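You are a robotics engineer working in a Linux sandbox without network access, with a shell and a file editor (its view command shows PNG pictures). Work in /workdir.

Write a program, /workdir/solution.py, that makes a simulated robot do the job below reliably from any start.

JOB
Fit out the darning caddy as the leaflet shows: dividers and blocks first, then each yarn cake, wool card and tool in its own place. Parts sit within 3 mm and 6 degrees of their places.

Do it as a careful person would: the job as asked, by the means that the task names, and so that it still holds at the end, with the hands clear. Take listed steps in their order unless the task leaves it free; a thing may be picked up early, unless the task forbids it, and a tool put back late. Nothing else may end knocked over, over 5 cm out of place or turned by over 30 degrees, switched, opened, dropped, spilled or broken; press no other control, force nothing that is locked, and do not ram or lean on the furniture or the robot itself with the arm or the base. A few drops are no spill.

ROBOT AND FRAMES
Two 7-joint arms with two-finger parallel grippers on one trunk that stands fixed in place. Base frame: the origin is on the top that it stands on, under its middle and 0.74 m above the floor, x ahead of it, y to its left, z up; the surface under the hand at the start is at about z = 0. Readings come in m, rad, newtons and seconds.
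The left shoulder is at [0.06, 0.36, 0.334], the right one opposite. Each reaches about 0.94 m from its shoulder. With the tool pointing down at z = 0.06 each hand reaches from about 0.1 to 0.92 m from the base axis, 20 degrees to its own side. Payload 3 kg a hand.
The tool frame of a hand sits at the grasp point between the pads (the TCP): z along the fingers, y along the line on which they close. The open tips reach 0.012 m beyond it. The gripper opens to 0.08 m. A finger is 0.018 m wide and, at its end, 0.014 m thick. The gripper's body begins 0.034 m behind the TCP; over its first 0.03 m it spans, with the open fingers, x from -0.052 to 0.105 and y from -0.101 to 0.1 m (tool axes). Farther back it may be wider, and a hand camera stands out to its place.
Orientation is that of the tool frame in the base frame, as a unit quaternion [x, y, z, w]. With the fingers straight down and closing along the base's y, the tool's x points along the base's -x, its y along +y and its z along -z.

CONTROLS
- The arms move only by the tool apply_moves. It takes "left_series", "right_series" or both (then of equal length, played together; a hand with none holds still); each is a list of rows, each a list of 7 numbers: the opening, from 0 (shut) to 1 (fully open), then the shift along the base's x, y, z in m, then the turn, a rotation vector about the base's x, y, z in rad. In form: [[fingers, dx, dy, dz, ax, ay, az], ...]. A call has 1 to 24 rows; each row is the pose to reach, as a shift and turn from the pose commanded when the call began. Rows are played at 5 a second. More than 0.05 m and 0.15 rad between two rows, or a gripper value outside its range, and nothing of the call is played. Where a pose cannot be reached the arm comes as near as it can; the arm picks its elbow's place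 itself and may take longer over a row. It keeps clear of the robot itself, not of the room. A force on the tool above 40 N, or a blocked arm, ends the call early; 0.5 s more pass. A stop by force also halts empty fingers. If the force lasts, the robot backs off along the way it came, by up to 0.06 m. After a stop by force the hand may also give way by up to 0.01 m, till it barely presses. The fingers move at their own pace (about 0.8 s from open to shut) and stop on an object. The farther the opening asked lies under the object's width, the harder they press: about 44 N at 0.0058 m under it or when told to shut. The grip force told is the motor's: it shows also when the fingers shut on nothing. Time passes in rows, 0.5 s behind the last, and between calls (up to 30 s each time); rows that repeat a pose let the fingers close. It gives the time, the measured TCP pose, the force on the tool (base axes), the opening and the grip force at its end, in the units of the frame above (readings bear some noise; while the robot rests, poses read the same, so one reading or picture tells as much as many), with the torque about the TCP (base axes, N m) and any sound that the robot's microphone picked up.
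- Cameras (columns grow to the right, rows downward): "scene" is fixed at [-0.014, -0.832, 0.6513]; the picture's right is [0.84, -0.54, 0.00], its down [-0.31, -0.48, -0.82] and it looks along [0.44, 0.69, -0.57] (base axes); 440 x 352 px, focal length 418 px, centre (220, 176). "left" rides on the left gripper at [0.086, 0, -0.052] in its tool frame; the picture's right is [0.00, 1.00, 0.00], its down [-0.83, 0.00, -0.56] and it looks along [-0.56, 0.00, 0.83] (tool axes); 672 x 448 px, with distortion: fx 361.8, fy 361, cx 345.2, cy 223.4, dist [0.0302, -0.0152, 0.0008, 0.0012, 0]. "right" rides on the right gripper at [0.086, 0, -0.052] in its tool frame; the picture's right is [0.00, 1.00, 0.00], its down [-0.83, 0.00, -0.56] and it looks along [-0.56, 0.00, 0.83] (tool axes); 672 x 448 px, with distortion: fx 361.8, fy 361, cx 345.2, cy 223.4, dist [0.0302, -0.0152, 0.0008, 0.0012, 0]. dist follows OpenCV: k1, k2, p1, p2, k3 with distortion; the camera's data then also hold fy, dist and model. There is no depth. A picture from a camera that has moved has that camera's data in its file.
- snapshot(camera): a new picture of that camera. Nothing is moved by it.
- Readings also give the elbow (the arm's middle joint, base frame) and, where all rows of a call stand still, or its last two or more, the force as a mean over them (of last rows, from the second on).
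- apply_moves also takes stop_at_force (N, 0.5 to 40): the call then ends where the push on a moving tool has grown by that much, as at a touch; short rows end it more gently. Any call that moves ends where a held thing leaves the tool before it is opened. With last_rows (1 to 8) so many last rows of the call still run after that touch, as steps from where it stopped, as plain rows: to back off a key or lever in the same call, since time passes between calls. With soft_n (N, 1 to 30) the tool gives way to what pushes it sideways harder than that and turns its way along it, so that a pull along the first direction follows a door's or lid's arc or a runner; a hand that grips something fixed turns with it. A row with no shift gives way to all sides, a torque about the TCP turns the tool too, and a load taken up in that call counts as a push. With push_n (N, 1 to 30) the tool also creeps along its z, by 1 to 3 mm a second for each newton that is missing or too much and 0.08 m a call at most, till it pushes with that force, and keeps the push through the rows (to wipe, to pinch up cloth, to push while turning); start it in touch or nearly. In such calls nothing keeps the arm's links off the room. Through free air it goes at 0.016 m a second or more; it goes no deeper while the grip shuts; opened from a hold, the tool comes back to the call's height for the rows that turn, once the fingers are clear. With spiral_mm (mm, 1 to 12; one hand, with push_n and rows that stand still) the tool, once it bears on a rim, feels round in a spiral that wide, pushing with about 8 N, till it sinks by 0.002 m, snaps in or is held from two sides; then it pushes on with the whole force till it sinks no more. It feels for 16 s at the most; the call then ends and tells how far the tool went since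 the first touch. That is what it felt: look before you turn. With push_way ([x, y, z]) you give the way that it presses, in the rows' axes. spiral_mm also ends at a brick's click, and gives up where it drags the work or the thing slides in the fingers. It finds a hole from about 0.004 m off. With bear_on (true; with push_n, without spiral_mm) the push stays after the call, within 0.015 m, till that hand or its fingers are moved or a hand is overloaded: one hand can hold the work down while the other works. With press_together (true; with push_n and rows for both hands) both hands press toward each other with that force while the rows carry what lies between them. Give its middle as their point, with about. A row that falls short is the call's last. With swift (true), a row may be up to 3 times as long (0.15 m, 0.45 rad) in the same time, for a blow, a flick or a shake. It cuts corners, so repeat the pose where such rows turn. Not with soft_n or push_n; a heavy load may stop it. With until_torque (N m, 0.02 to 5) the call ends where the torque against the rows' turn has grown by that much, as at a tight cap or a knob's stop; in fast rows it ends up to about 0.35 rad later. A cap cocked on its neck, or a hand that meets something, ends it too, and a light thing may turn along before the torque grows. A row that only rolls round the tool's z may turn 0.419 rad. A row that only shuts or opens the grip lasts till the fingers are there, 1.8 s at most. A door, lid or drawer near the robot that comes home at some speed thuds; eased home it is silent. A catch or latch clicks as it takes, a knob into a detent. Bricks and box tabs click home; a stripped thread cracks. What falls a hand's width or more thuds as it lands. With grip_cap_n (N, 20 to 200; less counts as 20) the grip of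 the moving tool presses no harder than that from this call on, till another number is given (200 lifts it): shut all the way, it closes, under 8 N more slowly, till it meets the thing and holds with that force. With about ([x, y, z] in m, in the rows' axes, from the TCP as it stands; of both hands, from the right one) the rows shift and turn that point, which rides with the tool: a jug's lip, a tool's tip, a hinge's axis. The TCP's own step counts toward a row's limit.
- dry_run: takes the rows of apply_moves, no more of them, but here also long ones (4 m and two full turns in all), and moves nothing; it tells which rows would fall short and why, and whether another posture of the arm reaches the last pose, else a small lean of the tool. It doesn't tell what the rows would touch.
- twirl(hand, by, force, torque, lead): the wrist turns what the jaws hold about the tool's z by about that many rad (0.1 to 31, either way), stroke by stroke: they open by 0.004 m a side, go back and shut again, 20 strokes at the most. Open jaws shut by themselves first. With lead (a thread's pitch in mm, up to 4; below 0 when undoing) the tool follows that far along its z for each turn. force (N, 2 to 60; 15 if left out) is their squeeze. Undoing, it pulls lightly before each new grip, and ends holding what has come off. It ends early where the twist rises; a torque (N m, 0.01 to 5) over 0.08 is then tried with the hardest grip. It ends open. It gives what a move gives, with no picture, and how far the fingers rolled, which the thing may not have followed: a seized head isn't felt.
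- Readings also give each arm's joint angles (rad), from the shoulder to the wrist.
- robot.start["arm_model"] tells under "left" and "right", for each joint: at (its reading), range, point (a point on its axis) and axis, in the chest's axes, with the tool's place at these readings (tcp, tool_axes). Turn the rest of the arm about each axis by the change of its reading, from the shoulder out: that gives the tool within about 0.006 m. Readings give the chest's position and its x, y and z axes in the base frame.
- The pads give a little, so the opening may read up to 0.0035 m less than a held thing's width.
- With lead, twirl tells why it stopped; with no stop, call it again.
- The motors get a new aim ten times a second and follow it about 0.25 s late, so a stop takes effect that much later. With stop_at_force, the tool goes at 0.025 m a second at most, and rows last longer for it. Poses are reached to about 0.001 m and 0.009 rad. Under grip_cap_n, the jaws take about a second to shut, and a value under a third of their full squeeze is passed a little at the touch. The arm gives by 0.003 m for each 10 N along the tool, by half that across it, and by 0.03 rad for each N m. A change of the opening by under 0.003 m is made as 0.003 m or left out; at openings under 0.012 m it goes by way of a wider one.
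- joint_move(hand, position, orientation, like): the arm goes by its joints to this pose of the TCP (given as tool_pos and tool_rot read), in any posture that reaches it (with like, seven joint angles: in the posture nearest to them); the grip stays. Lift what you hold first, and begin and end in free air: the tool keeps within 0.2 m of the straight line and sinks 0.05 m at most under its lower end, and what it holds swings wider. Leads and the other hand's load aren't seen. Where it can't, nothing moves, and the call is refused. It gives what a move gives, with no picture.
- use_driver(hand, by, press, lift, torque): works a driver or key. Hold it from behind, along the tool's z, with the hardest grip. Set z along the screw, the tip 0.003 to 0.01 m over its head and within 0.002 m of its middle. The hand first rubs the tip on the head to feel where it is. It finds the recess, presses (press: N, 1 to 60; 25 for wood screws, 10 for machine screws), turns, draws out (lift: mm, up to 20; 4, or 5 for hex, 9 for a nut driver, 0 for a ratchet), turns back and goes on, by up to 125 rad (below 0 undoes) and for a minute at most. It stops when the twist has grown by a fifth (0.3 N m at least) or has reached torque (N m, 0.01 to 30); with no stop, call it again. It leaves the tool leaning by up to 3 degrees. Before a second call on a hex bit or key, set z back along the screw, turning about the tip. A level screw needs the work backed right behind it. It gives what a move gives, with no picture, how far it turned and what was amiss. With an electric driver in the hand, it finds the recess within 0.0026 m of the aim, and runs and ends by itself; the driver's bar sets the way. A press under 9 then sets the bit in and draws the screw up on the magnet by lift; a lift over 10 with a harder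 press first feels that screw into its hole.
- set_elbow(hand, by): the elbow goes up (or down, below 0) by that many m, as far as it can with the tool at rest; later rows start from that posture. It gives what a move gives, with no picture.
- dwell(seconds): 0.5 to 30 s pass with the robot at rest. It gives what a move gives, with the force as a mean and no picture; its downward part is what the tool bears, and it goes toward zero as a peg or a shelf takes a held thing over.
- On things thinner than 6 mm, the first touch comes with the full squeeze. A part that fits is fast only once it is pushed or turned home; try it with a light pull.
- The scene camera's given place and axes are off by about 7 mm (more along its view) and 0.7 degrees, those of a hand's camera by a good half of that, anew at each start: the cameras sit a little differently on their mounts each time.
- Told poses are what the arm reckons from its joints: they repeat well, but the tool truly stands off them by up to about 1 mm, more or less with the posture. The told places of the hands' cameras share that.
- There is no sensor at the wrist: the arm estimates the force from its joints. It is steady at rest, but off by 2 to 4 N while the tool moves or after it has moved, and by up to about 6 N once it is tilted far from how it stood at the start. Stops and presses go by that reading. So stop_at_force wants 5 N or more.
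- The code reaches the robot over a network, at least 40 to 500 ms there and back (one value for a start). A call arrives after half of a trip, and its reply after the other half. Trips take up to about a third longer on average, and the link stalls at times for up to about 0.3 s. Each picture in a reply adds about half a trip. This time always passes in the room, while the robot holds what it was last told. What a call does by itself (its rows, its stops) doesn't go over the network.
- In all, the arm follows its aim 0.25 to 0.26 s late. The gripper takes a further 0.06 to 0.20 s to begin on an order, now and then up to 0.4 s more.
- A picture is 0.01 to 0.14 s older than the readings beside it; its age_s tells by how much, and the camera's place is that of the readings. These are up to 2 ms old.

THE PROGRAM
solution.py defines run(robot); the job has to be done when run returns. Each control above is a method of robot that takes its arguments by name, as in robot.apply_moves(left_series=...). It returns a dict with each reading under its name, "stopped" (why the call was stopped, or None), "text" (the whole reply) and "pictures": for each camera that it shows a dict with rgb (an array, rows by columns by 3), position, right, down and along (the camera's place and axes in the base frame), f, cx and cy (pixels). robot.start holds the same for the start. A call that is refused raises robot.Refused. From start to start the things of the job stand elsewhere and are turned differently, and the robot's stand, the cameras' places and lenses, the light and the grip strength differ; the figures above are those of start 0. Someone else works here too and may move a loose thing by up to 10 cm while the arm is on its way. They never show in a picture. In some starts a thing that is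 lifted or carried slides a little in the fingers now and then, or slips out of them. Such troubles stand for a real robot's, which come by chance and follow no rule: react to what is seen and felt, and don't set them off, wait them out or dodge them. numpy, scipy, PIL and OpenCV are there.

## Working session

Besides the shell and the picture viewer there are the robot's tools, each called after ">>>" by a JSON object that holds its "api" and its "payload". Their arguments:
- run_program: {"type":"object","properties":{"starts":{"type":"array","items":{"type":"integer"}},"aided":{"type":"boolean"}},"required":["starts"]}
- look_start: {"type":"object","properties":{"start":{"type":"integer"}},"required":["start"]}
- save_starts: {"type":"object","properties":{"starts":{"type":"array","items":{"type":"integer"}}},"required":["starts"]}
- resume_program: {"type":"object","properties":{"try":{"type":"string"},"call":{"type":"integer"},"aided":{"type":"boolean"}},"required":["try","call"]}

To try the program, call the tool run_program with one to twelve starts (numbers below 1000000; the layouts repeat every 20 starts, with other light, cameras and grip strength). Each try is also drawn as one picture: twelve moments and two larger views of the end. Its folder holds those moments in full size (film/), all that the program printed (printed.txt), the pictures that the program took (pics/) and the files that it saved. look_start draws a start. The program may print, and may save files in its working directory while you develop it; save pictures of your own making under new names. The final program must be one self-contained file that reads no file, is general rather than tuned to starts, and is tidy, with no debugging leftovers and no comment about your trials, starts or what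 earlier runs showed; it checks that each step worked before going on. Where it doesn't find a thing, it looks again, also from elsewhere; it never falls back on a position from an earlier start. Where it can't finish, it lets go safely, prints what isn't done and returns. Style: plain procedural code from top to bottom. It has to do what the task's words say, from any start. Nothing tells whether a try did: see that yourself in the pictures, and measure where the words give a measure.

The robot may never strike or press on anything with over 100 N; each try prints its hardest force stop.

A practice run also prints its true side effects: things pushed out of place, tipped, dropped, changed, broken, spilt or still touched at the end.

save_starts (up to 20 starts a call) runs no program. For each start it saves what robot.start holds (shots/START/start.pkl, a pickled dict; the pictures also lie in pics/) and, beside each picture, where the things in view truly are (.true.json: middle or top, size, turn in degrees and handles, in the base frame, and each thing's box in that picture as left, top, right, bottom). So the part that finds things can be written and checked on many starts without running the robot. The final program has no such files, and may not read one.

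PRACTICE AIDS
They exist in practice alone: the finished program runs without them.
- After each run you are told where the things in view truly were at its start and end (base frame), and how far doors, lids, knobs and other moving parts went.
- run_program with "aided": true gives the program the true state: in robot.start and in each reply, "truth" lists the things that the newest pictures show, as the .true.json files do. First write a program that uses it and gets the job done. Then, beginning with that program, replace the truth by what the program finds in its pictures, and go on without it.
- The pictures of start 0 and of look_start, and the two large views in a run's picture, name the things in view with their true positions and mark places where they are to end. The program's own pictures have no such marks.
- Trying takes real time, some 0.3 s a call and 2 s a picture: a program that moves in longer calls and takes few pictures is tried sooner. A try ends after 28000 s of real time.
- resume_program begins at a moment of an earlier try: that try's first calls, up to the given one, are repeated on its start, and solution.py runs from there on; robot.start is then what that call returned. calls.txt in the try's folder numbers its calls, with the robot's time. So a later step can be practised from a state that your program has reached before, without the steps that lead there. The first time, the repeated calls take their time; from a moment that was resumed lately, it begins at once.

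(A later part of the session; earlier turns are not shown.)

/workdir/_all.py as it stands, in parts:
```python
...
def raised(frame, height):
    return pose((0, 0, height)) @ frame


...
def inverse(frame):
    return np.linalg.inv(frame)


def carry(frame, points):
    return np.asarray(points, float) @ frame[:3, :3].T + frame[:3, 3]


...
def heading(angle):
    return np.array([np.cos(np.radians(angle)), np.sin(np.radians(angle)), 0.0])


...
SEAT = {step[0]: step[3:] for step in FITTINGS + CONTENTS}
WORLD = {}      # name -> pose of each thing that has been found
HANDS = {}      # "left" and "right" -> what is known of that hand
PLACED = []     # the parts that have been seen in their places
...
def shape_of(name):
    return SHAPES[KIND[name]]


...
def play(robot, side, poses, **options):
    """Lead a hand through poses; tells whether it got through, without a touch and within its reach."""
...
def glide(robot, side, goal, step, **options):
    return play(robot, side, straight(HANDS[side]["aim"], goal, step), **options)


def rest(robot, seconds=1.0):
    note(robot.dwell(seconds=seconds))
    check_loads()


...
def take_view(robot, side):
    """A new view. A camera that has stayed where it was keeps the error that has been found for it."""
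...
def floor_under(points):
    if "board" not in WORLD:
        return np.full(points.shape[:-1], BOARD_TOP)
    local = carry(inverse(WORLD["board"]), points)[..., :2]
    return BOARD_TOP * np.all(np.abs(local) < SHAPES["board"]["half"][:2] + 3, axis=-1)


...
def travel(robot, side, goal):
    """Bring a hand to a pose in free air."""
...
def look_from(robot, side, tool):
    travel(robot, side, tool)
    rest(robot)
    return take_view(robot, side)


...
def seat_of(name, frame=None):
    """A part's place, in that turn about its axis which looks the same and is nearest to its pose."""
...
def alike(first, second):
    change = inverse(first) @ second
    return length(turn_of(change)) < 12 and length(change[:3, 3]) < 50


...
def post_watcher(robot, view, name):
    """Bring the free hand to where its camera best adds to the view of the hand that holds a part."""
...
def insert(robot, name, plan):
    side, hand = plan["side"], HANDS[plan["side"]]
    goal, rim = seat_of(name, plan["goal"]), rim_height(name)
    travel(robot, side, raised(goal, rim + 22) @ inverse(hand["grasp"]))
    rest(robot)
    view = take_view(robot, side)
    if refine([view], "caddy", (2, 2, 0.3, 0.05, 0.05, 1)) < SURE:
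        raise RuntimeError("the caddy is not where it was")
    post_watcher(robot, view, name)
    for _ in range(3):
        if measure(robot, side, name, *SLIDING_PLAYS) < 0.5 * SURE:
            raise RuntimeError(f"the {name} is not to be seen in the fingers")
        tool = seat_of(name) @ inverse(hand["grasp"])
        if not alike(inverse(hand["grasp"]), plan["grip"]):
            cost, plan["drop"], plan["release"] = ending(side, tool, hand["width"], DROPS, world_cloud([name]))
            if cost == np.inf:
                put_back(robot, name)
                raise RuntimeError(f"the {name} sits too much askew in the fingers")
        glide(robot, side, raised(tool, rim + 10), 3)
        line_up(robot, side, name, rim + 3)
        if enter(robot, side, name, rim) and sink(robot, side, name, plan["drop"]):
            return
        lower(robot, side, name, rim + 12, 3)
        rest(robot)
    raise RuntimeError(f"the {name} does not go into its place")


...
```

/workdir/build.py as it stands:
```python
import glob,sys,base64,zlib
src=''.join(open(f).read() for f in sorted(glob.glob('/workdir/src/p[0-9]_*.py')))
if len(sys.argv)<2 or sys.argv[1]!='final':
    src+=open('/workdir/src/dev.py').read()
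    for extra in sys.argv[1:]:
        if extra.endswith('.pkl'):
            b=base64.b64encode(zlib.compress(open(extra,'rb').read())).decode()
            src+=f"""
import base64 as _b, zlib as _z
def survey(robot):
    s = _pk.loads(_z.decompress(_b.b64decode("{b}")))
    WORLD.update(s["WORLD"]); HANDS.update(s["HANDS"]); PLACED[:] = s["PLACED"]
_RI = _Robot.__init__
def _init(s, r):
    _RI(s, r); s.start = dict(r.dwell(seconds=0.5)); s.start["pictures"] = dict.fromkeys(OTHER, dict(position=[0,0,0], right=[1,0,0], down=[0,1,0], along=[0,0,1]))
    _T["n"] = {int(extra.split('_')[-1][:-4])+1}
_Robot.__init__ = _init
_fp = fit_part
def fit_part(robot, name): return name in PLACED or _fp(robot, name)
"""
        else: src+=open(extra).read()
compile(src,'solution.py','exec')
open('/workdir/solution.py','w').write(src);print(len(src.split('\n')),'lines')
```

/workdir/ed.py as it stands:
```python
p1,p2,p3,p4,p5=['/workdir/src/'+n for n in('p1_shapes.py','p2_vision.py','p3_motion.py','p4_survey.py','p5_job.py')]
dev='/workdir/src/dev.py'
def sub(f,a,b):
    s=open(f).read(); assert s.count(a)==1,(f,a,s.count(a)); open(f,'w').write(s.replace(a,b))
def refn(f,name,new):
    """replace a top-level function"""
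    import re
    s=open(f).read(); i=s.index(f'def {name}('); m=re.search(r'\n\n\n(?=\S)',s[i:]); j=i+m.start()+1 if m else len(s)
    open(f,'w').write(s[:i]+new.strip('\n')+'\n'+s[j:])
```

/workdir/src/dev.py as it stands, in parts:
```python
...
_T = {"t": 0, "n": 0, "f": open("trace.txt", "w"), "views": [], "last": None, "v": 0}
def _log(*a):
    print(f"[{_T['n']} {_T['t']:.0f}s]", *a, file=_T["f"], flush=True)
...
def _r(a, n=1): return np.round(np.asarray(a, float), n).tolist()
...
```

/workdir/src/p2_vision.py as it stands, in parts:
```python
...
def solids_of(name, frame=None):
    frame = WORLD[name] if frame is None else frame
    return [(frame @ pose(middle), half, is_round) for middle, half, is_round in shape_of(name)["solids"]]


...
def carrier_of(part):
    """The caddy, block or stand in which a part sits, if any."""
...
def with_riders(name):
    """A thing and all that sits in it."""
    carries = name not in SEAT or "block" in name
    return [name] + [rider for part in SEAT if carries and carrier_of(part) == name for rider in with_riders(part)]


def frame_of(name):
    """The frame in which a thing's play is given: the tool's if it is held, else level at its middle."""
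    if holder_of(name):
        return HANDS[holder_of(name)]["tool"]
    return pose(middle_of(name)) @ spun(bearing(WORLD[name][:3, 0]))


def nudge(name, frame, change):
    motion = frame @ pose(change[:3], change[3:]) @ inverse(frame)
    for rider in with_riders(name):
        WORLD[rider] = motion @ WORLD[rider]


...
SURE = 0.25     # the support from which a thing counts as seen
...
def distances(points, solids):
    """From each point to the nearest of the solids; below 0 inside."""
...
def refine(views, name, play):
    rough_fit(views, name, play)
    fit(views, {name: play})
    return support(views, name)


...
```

```bash
cd /workdir && for r in 024_start24 025_start13 025_start1 023_start2; do echo == $r; grep "find rack\|left short divider" runs/$r/trace.txt | cut -c1-150 | head -9; done
```

```text
== 024_start24
[57 107s]   find rack True [340.0 309.9 9.5 yaw -0.0 tilt 0.0] 0.74 v 0 14
[57 107s]   find left short divider True [301.9 309.9 12.9 yaw 89.9 tilt 0.1] 0.89 v 0 6
[91 188s] PART left short divider
[95 197s] PLAN left short divider [302.3 310.5 13.8 yaw 89.9 tilt 0.1] right cost 2.6 open 49.0 rel 39.0 drop 0 final True grip [0.0, 0.0, 47.0] pitch
[98 204s]   still left short divider False [302.3 310.5 13.8 yaw 89.9 tilt 0.1] v24 s=0.39
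[98 204s] PRINT Trouble with the left short divider: the left short divider is not where it was.
[128 263s]   find left short divider True [302.4 310.2 13.1 yaw 90.0 tilt 0.3] 0.90 v 25 8
[128 263s] NOTE left short divider True [302.0, 310.0, 38.0] tilt 0 
[130 263s] PLAN left short divider [302.4 310.2 13.1 yaw 90.0 tilt 0.3] right cost 2.9 open 49.0 rel 39.0 drop 0 final True grip [0.0, 0.0, 47.0] pitc
== 025_start13
[57 98s]   find rack True [339.8 310.0 10.4 yaw -0.1 tilt 0.1] 0.74 v 0 14
[57 98s]   find left short divider True [301.6 309.9 13.1 yaw 90.0 tilt 0.4] 0.92 v 0 6
[91 175s] PART left short divider
[95 183s] PLAN left short divider [302.8 310.5 14.0 yaw 89.9 tilt 0.3] right cost 2.6 open 49.0 rel 39.0 drop 0 final True grip [0.0, 0.0, 47.0] pitch
[98 189s]   still left short divider False [302.8 310.5 14.0 yaw 89.9 tilt 0.3] v24 s=0.17
[98 189s] PRINT Trouble with the left short divider: the left short divider is not where it was.
[128 243s]   find left short divider True [302.6 310.6 13.3 yaw 90.1 tilt 0.4] 0.86 v 25 8
[128 243s] NOTE again left short divider True [303.0, 310.0, 38.0] tilt 0 truth d=[-1.0, -0.0, -0.0] tilt 0
[130 243s] PLAN left short divider [302.6 310.6 13.3 yaw 90.1 tilt 0.4] right cost 2.9 open 49.0 rel 39.0 drop 0 final True grip [0.0, 0.0, 47.0] pitc
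== 025_start1
[57 107s]   find rack True [290.4 261.1 11.8 yaw 0.1 tilt 0.1] 0.72 v 0 14
[57 107s]   find left short divider True [251.8 261.1 13.7 yaw 90.1 tilt 0.5] 0.89 v 0 6
[151 343s] PART left short divider
[155 352s] PLAN left short divider [252.4 262.0 14.7 yaw 90.1 tilt 0.4] right cost 2.2 open 49.0 rel 39.0 drop 0 final True grip [0.0, 0.0, 47.0] pitc
[158 359s]   still left short divider False [252.4 262.0 14.7 yaw 90.1 tilt 0.4] v36 s=0.84
[158 359s] PRINT Trouble with the left short divider: the left short divider is not where it was.
[187 416s]   find left short divider True [251.9 260.9 13.3 yaw 90.1 tilt 1.3] 0.85 v 37 8
[187 416s] NOTE again left short divider True [252.0, 260.0, 38.0] tilt 1 truth d=[0.0, -0.0, -0.0] tilt 0
[189 416s] PLAN left short divider [251.9 260.9 13.3 yaw 90.1 tilt 1.3] right cost 2.6 open 49.0 rel 39.0 drop 0 final True grip [0.0, 0.0, 47.0] pitc
== 023_start2
[58 104s]   find rack True [289.2 260.7 7.9 yaw 0.0 tilt 0.1] 0.73 v 0 14
[58 104s]   find left short divider True [289.3 260.4 12.7 yaw 90.1 tilt 0.3] 0.91 v 0 6
[139 326s] PART left short divider
[143 337s] PLAN left short divider [288.8 262.3 12.2 yaw 90.0 tilt 0.4] right cost 2.2 open 49.0 rel 39.0 drop 0 final True grip [0.0, 0.0, 47.0] pitc
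[146 343s]   still left short divider True [290.7 262.6 11.4 yaw 89.6 tilt 1.4] v33 s=0.84
[153 357s] PRINT Trouble with the left short divider: the left short divider was dropped for a test.
[183 419s]   find left short divider True [292.2 262.8 13.1 yaw 89.3 tilt 1.3] 0.73 v 34 8
[183 419s] NOTE left short divider True [293.0, 263.0, 38.0] tilt 1 truth d=[-3.0, -1.0, -0.0] tilt 7
[185 419s] PLAN left short divider [292.2 262.8 13.1 yaw 89.3 tilt 1.3] right cost 2.6 open 49.0 rel 39.0 drop 0 final True grip [0.0, 0.0, 47.0] pitc
```

```bash
cd /workdir && python3 - <<'E'
from ed import *
sub(p5,'''    travel(robot, side, raised(goal, rim + 22) @ inverse(hand["grasp"]))
    rest(robot)
    view = take_view(robot, side)
    if refine([view], "caddy", (2, 2, 0.3, 0.05, 0.05, 1)) < SURE:
        raise RuntimeError("the caddy is not where it was")
    post_watcher(robot, view, name)
''','''    view = look_from(robot, side, raised(goal, rim + 65) @ inverse(hand["grasp"]))
    if polish([view], "caddy", (2, 2, 0.3, 0.05, 0.05, 1)) < 2 * SURE:
        raise RuntimeError("the caddy is not where it was")
    glide(robot, side, raised(seat_of(name), rim + 22) @ inverse(hand["grasp"]), 10)
    post_watcher(robot, take_view(robot, side), name)
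''')
sub(p5,'''        if not alike(inverse(hand["grasp"]), plan["grip"]):''','''        if not alike(tool, plan["goal"] @ plan["grip"]):''')
sub(p5,'''f"the {name} sits too much askew in the fingers"''','''f"the hand has no room to put the {name} in as it holds it"''')
open(dev,'a').write('''_polish = polish
def polish(views, name, play):
    r = _polish(views, name, play)
    if name == "caddy" and play[2] == 0.3: _log(f"  caddy check {r:.2f}")
    return r
''')
open('shift.py','w').write('''
_T["limit"] = 6
_S = {"rng": None, "done": set()}
def _rng():
    if _S["rng"] is None: _S["rng"] = np.random.default_rng(int(abs(HANDS["left"]["fix"][0, 3]) * 1e4))
    return _S["rng"]
def _mislead(name, most, turn):
    rng = _rng(); known = dict(WORLD); riders = with_riders(name)
    for _ in range(60):
        change = (*(rng.uniform(12, most) * heading(rng.uniform(0, 360))), 0, 0, rng.uniform(-turn, turn))
        nudge(name, frame_of(name), np.array(change))
        pts = carry(WORLD[name], shape_of(name)["cloud"][::3])
        if floor_under(pts).min() > 0 and distances(pts, [s for o in WORLD if o not in riders + ["board"] for s in solids_of(o)]).min() > 6:
            return _log("NOTE mislead", name, _r(change, 0))
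        WORLD.update(known)
_cp = choose_plan
def choose_plan(robot, name):
    rng = _rng()
    if name not in _S["done"]:
        _S["done"].add(name); home = carrier_of(name)
        if not home and rng.random() < 0.45: _mislead(name, 100, 40)
        if home and rng.random() < 0.15: _mislead(home, 100, 15)
        others = [o for o in SEAT if o in WORLD and o not in PLACED and o != name and not carrier_of(o)]
        if others and rng.random() < 0.15: _mislead(others[rng.integers(len(others))], 100, 40)
        if rng.random() < 0.08: _mislead("caddy", 60, 10)
    return _cp(robot, name)
''')
E
python3 build.py shift.py
```

```text
2124 lines
```

>>> {"api": "run_program", "payload": {"starts": [104,128,109,110,113,115,117,119], "aided": true}}

```text
start 104: the program ran to its end; ended at 621 s after 303 calls; force stops 0; side effects: dc cross0 is still touched; picture: runs/029_start104/film.png
truly, at the start (base frame, m): long divider middle [0.378, 0.31, 0.039], turned -90.0 degrees; short divider middle [0.34, 0.31, 0.038], turned -90.0 degrees; short divider middle [0.302, 0.31, 0.038], turned -90.0 degrees; yarn cake middle [0.509, 0.271, 0.033], turned -16.0 degrees; yarn cake middle [0.418, 0.454, 0.033], turned -9.0 degrees; yarn cake middle [0.492, -0.087, 0.033], turned -153.0 degrees; slotted block middle [0.5, 0.07, 0.031], turned -90.0 degrees; drilled block middle [0.471, -0.008, 0.031], turned -179.0 degrees; small darning mushroom middle [0.345, -0.412, 0.051], turned 167.0 degrees; darning wool card middle [0.474, -0.301, 0.044], turned -90.0 degrees; darning wool card middle [0.474, -0.169, 0.044], turned -90.0 degrees; darning wool card middle [0.474, -0.235, 0.044], turned -90.0 degrees; short loom pick middle [0.345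, -0.286, 0.058], turned -90.0 degrees; short crochet hook middle [0.345, -0.154, 0.058], turned -90.0 degrees; latch hook middle [0.345, -0.242, 0.058], turned -90.0 degrees; needle case middle [0.345, -0.198, 0.05], turned -90.0 degrees
truly, at the end (base frame, m): long divider middle [0.355, 0.021, 0.043], turned -90.0 degrees; short divider middle [0.349, -0.011, 0.137], turned 177.0 degrees; short divider middle [0.355, 0.051, 0.042], turned -180.0 degrees; yarn cake middle [0.509, 0.271, 0.033], turned -16.0 degrees; yarn cake middle [0.492, -0.087, 0.033], turned -153.0 degrees; slotted block middle [0.5, 0.07, 0.031], turned -90.0 degrees; drilled block middle [0.471, -0.008, 0.031], turned -179.0 degrees; small darning mushroom middle [0.345, -0.412, 0.051], turned 167.0 degrees; darning wool card middle [0.474, -0.301, 0.044], turned -90.0 degrees; darning wool card middle [0.474, -0.169, 0.044], turned -90.0 degrees; darning wool card middle [0.474, -0.235, 0.044], turned -90.0 degrees; short loom pick middle [0.345, -0.286, 0.058], turned -90.0 degrees; short crochet hook middle [0.345, -0.154, 0.058], turned -90.0 degrees; latch hook middle [0.345, -0.242, 0.058], turned -90.0 degrees; needle case middle [0.345, -0.198, 0.05], turned -90.0 degrees; darning caddy middle [0.355, 0.02, 0.028], turned -90.0 degrees
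Trouble with the right short divider: the caddy is not where it was.
Trouble with the right short divider: the caddy is not where it was.
Trouble with the right short divider: the caddy is not where it was.
Trouble with the right short divider: the caddy is not where it was.
Trouble with the right short divider: the caddy is not where it was.
ble with the {name}: {error}.")
    ~~~~~^^^^^^^^^^^^^^^^^^^^^^^^^^^^^^^^^^^^^^
  File "solution.py", line 2073, in print
    if _T[key] >= _T.get("limit", 4): raise KeyError("too many troubles")
                                      ^^^^^^^^^^^^^^^^^^^^^^^^^^^^^^^^^^^
KeyError: 'too many troubles'

start 128: the program ran to its end; ended at 1623 s after 897 calls; force stops 0; side effects: none; picture: runs/029_start128/film.png
truly, at the start (base frame, m): long divider middle [0.378, 0.36, 0.039], turned -90.0 degrees; short divider middle [0.34, 0.36, 0.038], turned -90.0 degrees; short divider middle [0.302, 0.36, 0.038], turned -90.0 degrees; yarn cake middle [0.463, 0.403, 0.033], turned 159.0 degrees; yarn cake middle [0.557, 0.353, 0.033], turned 14.0 degrees; yarn cake middle [0.506, 0.273, 0.033], turned -155.0 degrees; slotted block middle [0.527, 0.136, 0.031], turned -8.0 degrees; drilled block middle [0.508, 0.027, 0.031], turned -143.0 degrees; small darning mushroom middle [0.453, -0.452, 0.017], turned -47.0 degrees; darning wool card middle [0.473, -0.251, 0.044], turned -90.0 degrees; darning wool card middle [0.473, -0.119, 0.044], turned -90.0 degrees; darning wool card middle [0.473, -0.185, 0.044], turned -90.0 degrees; short loom pick middle [0.345, -0.236, 0.058], turned -90.0 degrees; short crochet hook middle [0.345, -0.104, 0.058], turned -90.0 degrees; latch hook middle [0.345, -0.192,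 0.058], turned -90.0 degrees; needle case middle [0.345, -0.148, 0.05], turned -90.0 degrees
truly, at the end (base frame, m): long divider middle [0.355, 0.07, 0.043], turned -90.0 degrees; short divider middle [0.355, 0.04, 0.042], turned -180.0 degrees; short divider middle [0.355, 0.1, 0.042], turned -180.0 degrees; yarn cake middle [0.388, 0.13, 0.041], turned 54.0 degrees; yarn cake middle [0.387, 0.07, 0.041], turned 52.0 degrees; yarn cake middle [0.386, 0.01, 0.041], turned -132.0 degrees; slotted block middle [0.323, 0.13, 0.039], turned -90.0 degrees; drilled block middle [0.323, 0.01, 0.039], turned -89.0 degrees; small darning mushroom middle [0.324, 0.071, 0.059], turned 85.0 degrees; darning wool card middle [0.303, 0.13, 0.072], turned -90.0 degrees; darning wool card middle [0.325, 0.129, 0.072], turned -90.0 degrees; darning wool card middle [0.344, 0.13, 0.072], turned -90.0 degrees; short loom pick middle [0.338, -0.003, 0.08], turned -91.0 degrees; short crochet hook middle [0.31, 0.022, 0.08], turned -90.0 degrees; latch hook middle [0.309, -0.004, 0.08], turned -90.0 degrees; needle case middle [0.337, 0.023, 0.072], turned -90.0 degrees
Trouble with the drilled block: the drilled block is not where it was.
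Trouble with the drilled block: the drilled block slipped out of the fingers.
Trouble with the teal cake: the teal cake is not where it was.
All parts are in their places.

start 109: the program ran to its end; ended at 1856 s after 888 calls; force stops 0; side effects: none; picture: runs/029_start109/film.png
truly, at the start (base frame, m): long divider middle [0.378, 0.31, 0.039], turned -90.0 degrees; short divider middle [0.34, 0.31, 0.038], turned -90.0 degrees; short divider middle [0.302, 0.31, 0.038], turned -90.0 degrees; yarn cake middle [0.439, 0.281, 0.033], turned -146.0 degrees; yarn cake middle [0.515, 0.378, 0.033], turned -132.0 degrees; yarn cake middle [0.465, 0.19, 0.033], turned -22.0 degrees; slotted block middle [0.473, 0.111, 0.031], turned 167.0 degrees; drilled block middle [0.486, -0.015, 0.031], turned 10.0 degrees; small darning mushroom middle [0.363, -0.374, 0.051], turned 144.0 degrees; darning wool card middle [0.473, -0.301, 0.044], turned -90.0 degrees; darning wool card middle [0.473, -0.169, 0.044], turned -90.0 degrees; darning wool card middle [0.473, -0.235, 0.044], turned -90.0 degrees; short loom pick middle [0.345, -0.286, 0.058], turned -90.0 degrees; short crochet hook middle [0.345, -0.154, 0.058], turned -90.0 degrees; latch hook middle [0.345, -0.242, 0.058], turned -90.0 degrees; needle case middle [0.345, -0.198, 0.05], turned -90.0 degrees
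truly, at the end (base frame, m): long divider middle [0.355, 0.02, 0.043], turned -90.0 degrees; short divider middle [0.355, 0.05, 0.042], turned 180.0 degrees; short divider middle [0.355, -0.01, 0.042], turned 0.0 degrees; yarn cake middle [0.387, 0.08, 0.041], turned 131.0 degrees; yarn cake middle [0.387, 0.02, 0.041], turned 101.0 degrees; yarn cake middle [0.387, -0.04, 0.041], turned 8.0 degrees; slotted block middle [0.322, 0.081, 0.039], turned -90.0 degrees; drilled block middle [0.324, -0.04, 0.039], turned -89.0 degrees; small darning mushroom middle [0.324, 0.019, 0.059], turned -59.0 degrees; darning wool card middle [0.305, 0.081, 0.072], turned -90.0 degrees; darning wool card middle [0.321, 0.081, 0.072], turned -90.0 degrees; darning wool card middle [0.341, 0.081, 0.072], turned -90.0 degrees; short loom pick middle [0.338, -0.053, 0.08], turned -90.0 degrees; short crochet hook middle [0.309, -0.028, 0.08], turned -90.0 degrees; latch hook middle [0.31, -0.053, 0.08], turned -90.0 degrees; needle case middle [0.337, -0.028, 0.072], turned -78.0 degrees
Trouble with the slotted block: the slotted block is not where it was.
Trouble with the drilled block: the drilled block is not where it was.
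Trouble with the teal cake: the teal cake is not where it was.
Trouble with the mushroom: the mushroom is not where it was.
All parts are in their places.

start 110: the program ran to its end; ended at 1651 s after 765 calls; force stops 0; side effects: dc cake yellow is still touched; picture: runs/029_start110/film.png
truly, at the start (base frame, m): long divider middle [0.378, 0.36, 0.039], turned -90.0 degrees; short divider middle [0.34, 0.36, 0.038], turned -90.0 degrees; short divider middle [0.302, 0.36, 0.038], turned -90.0 degrees; yarn cake middle [0.447, 0.331, 0.033], turned 25.0 degrees; yarn cake middle [0.507, 0.475, 0.033], turned 94.0 degrees; yarn cake middle [0.476, 0.217, 0.033], turned 165.0 degrees; slotted block middle [0.494, 0.137, 0.031], turned -25.0 degrees; drilled block middle [0.512, 0.011, 0.031], turned 149.0 degrees; small darning mushroom middle [0.348, -0.369, 0.051], turned -14.0 degrees; darning wool card middle [0.473, -0.251, 0.044], turned -90.0 degrees; darning wool card middle [0.473, -0.119, 0.044], turned -90.0 degrees; darning wool card middle [0.473, -0.185, 0.044], turned -90.0 degrees; short loom pick middle [0.345, -0.236, 0.058], turned -90.0 degrees; short crochet hook middle [0.345, -0.104, 0.058], turned -90.0 degrees; latch hook middle [0.345, -0.192, 0.058], turned -90.0 degrees; needle case middle [0.345, -0.148, 0.05], turned -90.0 degrees
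truly, at the end (base frame, m): long divider middle [0.355, 0.07, 0.043], turned -90.0 degrees; short divider middle [0.356, 0.04, 0.042], turned -180.0 degrees; short divider middle [0.355, 0.1, 0.042], turned -180.0 degrees; yarn cake middle [0.385, 0.158, 0.131], turned -64.0 degrees; yarn cake middle [0.387, 0.07, 0.041], turned 118.0 degrees; yarn cake middle [0.386, 0.009, 0.041], turned -165.0 degrees; slotted block middle [0.323, 0.13, 0.039], turned -90.0 degrees; drilled block middle [0.323, 0.009, 0.039], turned -90.0 degrees; small darning mushroom middle [0.348, -0.369, 0.051], turned -14.0 degrees; darning wool card middle [0.473, -0.251, 0.044], turned -90.0 degrees; darning wool card middle [0.473, -0.119, 0.044], turned -90.0 degrees; darning wool card middle [0.473, -0.185, 0.044], turned -90.0 degrees; short loom pick middle [0.345, -0.236, 0.058], turned -90.0 degrees; short crochet hook middle [0.345, -0.104, 0.058], turned -90.0 degrees; latch hook middle [0.345, -0.192, 0.058], turned -90.0 degrees; needle case middle [0.345, -0.148, 0.05], turned -90.0 degrees
Trouble with the long divider: the long divider is not where it was.
Trouble with the right short divider: the right short divider is not where it was.
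Trouble with the right short divider: the fingers met something on their way to the right short divider.
Trouble with the drilled block: the drilled block is not where it was.
Trouble with the teal cake: the teal cake is not where it was.
Trouble with the yellow cake: the yellow cake is not where it was.
Trouble with the yellow cake: the caddy is not where it was.
Trouble with the yellow cake: the caddy is not where it was.
Trouble with the yellow cake: the caddy is not where it was.
Trouble with the yellow cake: the caddy is not where it was.
ble with the {name}: {error}.")
    ~~~~~^^^^^^^^^^^^^^^^^^^^^^^^^^^^^^^^^^^^^^
  File "solution.py", line 2073, in print
    if _T[key] >= _T.get("limit", 4): raise KeyError("too many troubles")
                                      ^^^^^^^^^^^^^^^^^^^^^^^^^^^^^^^^^^^
KeyError: 'too many troubles'

start 113: the program ran to its end; ended at 653 s after 329 calls; force stops 0; side effects: dc comb is still touched; picture: runs/029_start113/film.png
truly, at the start (base frame, m): long divider middle [0.378, 0.31, 0.039], turned -90.0 degrees; short divider middle [0.34, 0.31, 0.038], turned -90.0 degrees; short divider middle [0.302, 0.31, 0.038], turned -90.0 degrees; yarn cake middle [0.508, 0.278, 0.033], turned 150.0 degrees; yarn cake middle [0.5, 0.384, 0.033], turned 38.0 degrees; yarn cake middle [0.494, 0.195, 0.033], turned 59.0 degrees; slotted block middle [0.488, 0.106, 0.031], turned -32.0 degrees; drilled block middle [0.509, -0.055, 0.031], turned 76.0 degrees; small darning mushroom middle [0.443, -0.42, 0.051], turned -26.0 degrees; darning wool card middle [0.473, -0.301, 0.044], turned -90.0 degrees; darning wool card middle [0.473, -0.169, 0.044], turned -90.0 degrees; darning wool card middle [0.473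, -0.235, 0.044], turned -90.0 degrees; short loom pick middle [0.345, -0.286, 0.058], turned -90.0 degrees; short crochet hook middle [0.345, -0.154, 0.058], turned -90.0 degrees; latch hook middle [0.345, -0.242, 0.058], turned -90.0 degrees; needle case middle [0.345, -0.198, 0.05], turned -90.0 degrees
truly, at the end (base frame, m): long divider middle [0.355, 0.02, 0.043], turned -90.0 degrees; short divider middle [0.355, -0.01, 0.042], turned -180.0 degrees; short divider middle [0.356, 0.05, 0.042], turned 180.0 degrees; yarn cake middle [0.508, 0.278, 0.033], turned 150.0 degrees; yarn cake middle [0.5, 0.384, 0.033], turned 38.0 degrees; yarn cake middle [0.494, 0.195, 0.033], turned 59.0 degrees; slotted block middle [0.323, 0.061, 0.153], turned -90.0 degrees; drilled block middle [0.509, -0.055, 0.031], turned 76.0 degrees; small darning mushroom middle [0.443, -0.42, 0.051], turned -26.0 degrees; darning wool card middle [0.473, -0.301, 0.044], turned -90.0 degrees; darning wool card middle [0.473, -0.169, 0.044], turned -90.0 degrees; darning wool card middle [0.473, -0.235, 0.044], turned -90.0 degrees; short loom pick middle [0.345, -0.286, 0.058], turned -90.0 degrees; short crochet hook middle [0.345, -0.154, 0.058], turned -90.0 degrees; latch hook middle [0.345, -0.242, 0.058], turned -90.0 degrees; needle case middle [0.345, -0.198, 0.05], turned -90.0 degrees
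Trouble with the slotted block: the caddy is not where it was.
Trouble with the slotted block: the caddy is not where it was.
Trouble with the slotted block: the caddy is not where it was.
Trouble with the slotted block: the caddy is not where it was.
Trouble with the slotted block: the caddy is not where it was.
ble with the {name}: {error}.")
    ~~~~~^^^^^^^^^^^^^^^^^^^^^^^^^^^^^^^^^^^^^^
  File "solution.py", line 2073, in print
    if _T[key] >= _T.get("limit", 4): raise KeyError("too many troubles")
                                      ^^^^^^^^^^^^^^^^^^^^^^^^^^^^^^^^^^^
KeyError: 'too many troubles'

start 115: the program ran to its end; ended at 2116 s after 910 calls; force stops 0; side effects: none; picture: runs/029_start115/film.png
truly, at the start (base frame, m): yarn cake middle [0.545, 0.353, 0.033], turned -23.0 degrees; yarn cake middle [0.479, 0.235, 0.033], turned -23.0 degrees; yarn cake middle [0.446, 0.123, 0.033], turned -161.0 degrees; slotted block middle [0.506, -0.004, 0.031], turned 81.0 degrees; drilled block middle [0.5, -0.08, 0.031], turned -90.0 degrees; small darning mushroom middle [0.48, -0.434, 0.051], turned -154.0 degrees; darning wool card middle [0.474, -0.351, 0.044], turned -90.0 degrees; darning wool card middle [0.474, -0.219, 0.044], turned -90.0 degrees; darning wool card middle [0.474, -0.285, 0.044], turned -90.0 degrees; short loom pick middle [0.345, -0.336, 0.058], turned -90.0 degrees; short crochet hook middle [0.345, -0.204, 0.058], turned -90.0 degrees; latch hook middle [0.345, -0.292, 0.058], turned -90.0 degrees; needle case middle [0.345, -0.248, 0.05], turned -90.0 degrees; card stand middle [0.475, -0.285, 0.021], turned -90.0 degrees; caddy leaflet middle [0.679, -0.133, 0.133], turned -90.0 degrees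; tool stand middle [0.345, -0.27, 0.023], turned -90.0 degrees
truly, at the end (base frame, m): long divider middle [0.355, -0.029, 0.043], turned -90.0 degrees; short divider middle [0.355, -0.059, 0.042], turned -180.0 degrees; short divider middle [0.355, 0.0, 0.042], turned 180.0 degrees; yarn cake middle [0.387, 0.03, 0.041], turned -120.0 degrees; yarn cake middle [0.387, -0.029, 0.041], turned -128.0 degrees; yarn cake middle [0.387, -0.09, 0.041], turned -123.0 degrees; slotted block middle [0.323, 0.03, 0.039], turned 90.0 degrees; drilled block middle [0.324, -0.089, 0.039], turned -90.0 degrees; small darning mushroom middle [0.324, -0.029, 0.059], turned -12.0 degrees; darning wool card middle [0.305, 0.031, 0.072], turned -90.0 degrees; darning wool card middle [0.325, 0.03, 0.072], turned -90.0 degrees; darning wool card middle [0.343, 0.031, 0.072], turned -90.0 degrees; short loom pick middle [0.338, -0.102, 0.08], turned -90.0 degrees; short crochet hook middle [0.31, -0.076, 0.08], turned -91.0 degrees; latch hook middle [0.31, -0.102, 0.08], turned -90.0 degrees; needle case middle [0.338, -0.076, 0.072], turned -90.0 degrees
Trouble with the slotted block: the slotted block slipped out of the fingers.
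Trouble with the teal cake: the teal cake is not where it was.
Trouble with the teal cake: the caddy is not where it was.
Trouble with the green card: the green card is not where it was.
Trouble with the latch hook: the latch hook is not where it was.
All parts are in their places.

start 117: the program ran to its end; ended at 1266 s after 820 calls; force stops 0; side effects: dc cross1 is still touched; picture: runs/029_start117/film.png
truly, at the start (base frame, m): long divider middle [0.328, 0.41, 0.039], turned -90.0 degrees; short divider middle [0.29, 0.41, 0.038], turned -90.0 degrees; short divider middle [0.252, 0.41, 0.038], turned -90.0 degrees; yarn cake middle [0.42, 0.377, 0.033], turned -105.0 degrees; yarn cake middle [0.507, 0.488, 0.033], turned -45.0 degrees; yarn cake middle [0.392, 0.26, 0.033], turned -80.0 degrees; slotted block middle [0.472, 0.2, 0.031], turned -101.0 degrees; drilled block middle [0.448, 0.02, 0.031], turned -138.0 degrees; small darning mushroom middle [0.492, -0.194, 0.051], turned 174.0 degrees; darning wool card middle [0.423, -0.201, 0.044], turned -90.0 degrees; darning wool card middle [0.423, -0.069, 0.044], turned -90.0 degrees; darning wool card middle [0.423, -0.135, 0.044], turned -90.0 degrees; short loom pick middle [0.295, -0.186, 0.058], turned -90.0 degrees; short crochet hook middle [0.295, -0.054, 0.058], turned -90.0 degrees; latch hook middle [0.295, -0.142, 0.058], turned -90.0 degrees; needle case middle [0.295, -0.098, 0.05], turned -90.0 degrees
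truly, at the end (base frame, m): long divider middle [0.306, 0.119, 0.043], turned -90.0 degrees; short divider middle [0.307, 0.149, 0.042], turned 180.0 degrees; short divider middle [0.318, 0.089, 0.084], turned -180.0 degrees; yarn cake middle [0.392, 0.26, 0.033], turned -80.0 degrees; slotted block middle [0.472, 0.2, 0.031], turned -100.0 degrees; drilled block middle [0.448, 0.02, 0.031], turned -138.0 degrees; small darning mushroom middle [0.492, -0.194, 0.051], turned 174.0 degrees; darning wool card middle [0.424, -0.201, 0.044], turned -90.0 degrees; darning wool card middle [0.424, -0.069, 0.044], turned -90.0 degrees; darning wool card middle [0.424, -0.135, 0.044], turned -90.0 degrees; short crochet hook middle [0.295, -0.054, 0.058], turned -90.0 degrees; darning caddy middle [0.307, 0.119, 0.028], turned -90.0 degrees; black project board middle [0.336, 0.12, 0.005], turned -90.0 degrees; tool stand middle [0.295, -0.12, 0.023], turned -90.0 degrees; card stand middle [0.425, -0.135, 0.021], turned -90.0 degrees; caddy leaflet middle [0.625, 0.12, 0.133], turned -90.0 degrees
Trouble with the left short divider: the left short divider is not where it was.
Trouble with the right short divider: the right short divider does not go into its place.
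Trouble with the right short divider: the right short divider does not go into its place.
Trouble with the right short divider: the right short divider does not go into its place.
Trouble with the right short divider: the fingers met something on their way to the right short divider.
Trouble with the right short divider: the right short divider does not go into its place.
ble with the {name}: {error}.")
    ~~~~~^^^^^^^^^^^^^^^^^^^^^^^^^^^^^^^^^^^^^^
  File "solution.py", line 2073, in print
    if _T[key] >= _T.get("limit", 4): raise KeyError("too many troubles")
                                      ^^^^^^^^^^^^^^^^^^^^^^^^^^^^^^^^^^^
KeyError: 'too many troubles'

start 119: the program ran to its end; ended at 1534 s after 724 calls; force stops 0; side effects: none; picture: runs/029_start119/film.png
truly, at the start (base frame, m): long divider middle [0.328, 0.26, 0.039], turned -90.0 degrees; short divider middle [0.29, 0.26, 0.038], turned -90.0 degrees; short divider middle [0.252, 0.26, 0.038], turned -90.0 degrees; yarn cake middle [0.416, 0.309, 0.033], turned 119.0 degrees; yarn cake middle [0.455, 0.41, 0.033], turned 119.0 degrees; yarn cake middle [0.449, 0.116, 0.033], turned 135.0 degrees; slotted block middle [0.438, 0.028, 0.031], turned -70.0 degrees; drilled block middle [0.476, -0.136, 0.031], turned -88.0 degrees; small darning mushroom middle [0.385, -0.479, 0.051], turned 36.0 degrees; darning wool card middle [0.423, -0.351, 0.044], turned -90.0 degrees; darning wool card middle [0.423, -0.219, 0.044], turned -90.0 degrees; darning wool card middle [0.423, -0.285, 0.044], turned -90.0 degrees; short loom pick middle [0.295, -0.336, 0.058], turned -90.0 degrees; short crochet hook middle [0.295, -0.204, 0.058], turned -90.0 degrees; latch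 hook middle [0.295, -0.292, 0.058], turned -90.0 degrees; needle case middle [0.295, -0.248, 0.05], turned -90.0 degrees
truly, at the end (base frame, m): long divider middle [0.306, -0.031, 0.043], turned -90.0 degrees; short divider middle [0.307, 0.0, 0.042], turned 0.0 degrees; short divider middle [0.306, -0.061, 0.042], turned -180.0 degrees; yarn cake middle [0.416, 0.309, 0.033], turned 119.0 degrees; yarn cake middle [0.338, -0.03, 0.041], turned -15.0 degrees; yarn cake middle [0.343, -0.09, 0.041], turned 180.0 degrees; slotted block middle [0.274, 0.029, 0.039], turned -90.0 degrees; drilled block middle [0.275, -0.091, 0.039], turned -90.0 degrees; small darning mushroom middle [0.385, -0.479, 0.051], turned 36.0 degrees; darning wool card middle [0.423, -0.351, 0.044], turned -90.0 degrees; darning wool card middle [0.423, -0.219, 0.044], turned -90.0 degrees; darning wool card middle [0.423, -0.285, 0.044], turned -90.0 degrees; short loom pick middle [0.295, -0.336, 0.058], turned -90.0 degrees; short crochet hook middle [0.295, -0.204, 0.058], turned -90.0 degrees; latch hook middle [0.295, -0.292, 0.058], turned -90.0 degrees; needle case middle [0.295, -0.248, 0.05], turned -90.0 degrees
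Trouble with the left short divider: the left short divider is not where it was.
Trouble with the slotted block: the slotted block is not where it was.
Trouble with the drilled block: the drilled block is not where it was.
Trouble with the teal cake: the teal cake is not where it was.
Trouble with the red cake: the caddy is not where it was.
Trouble with the red cake: neither hand can take the red cake as it lies.
Trouble with the red cake: neither hand can take the red cake as it lies.
Trouble with the red cake: neither hand can take the red cake as it lies.
Trouble with the red cake: neither hand can take the red cake as it lies.
ble with the {name}: {error}.")
    ~~~~~^^^^^^^^^^^^^^^^^^^^^^^^^^^^^^^^^^^^^^
  File "solution.py", line 2073, in print
    if _T[key] >= _T.get("limit", 4): raise KeyError("too many troubles")
                                      ^^^^^^^^^^^^^^^^^^^^^^^^^^^^^^^^^^^
KeyError: 'too many troubles'
```

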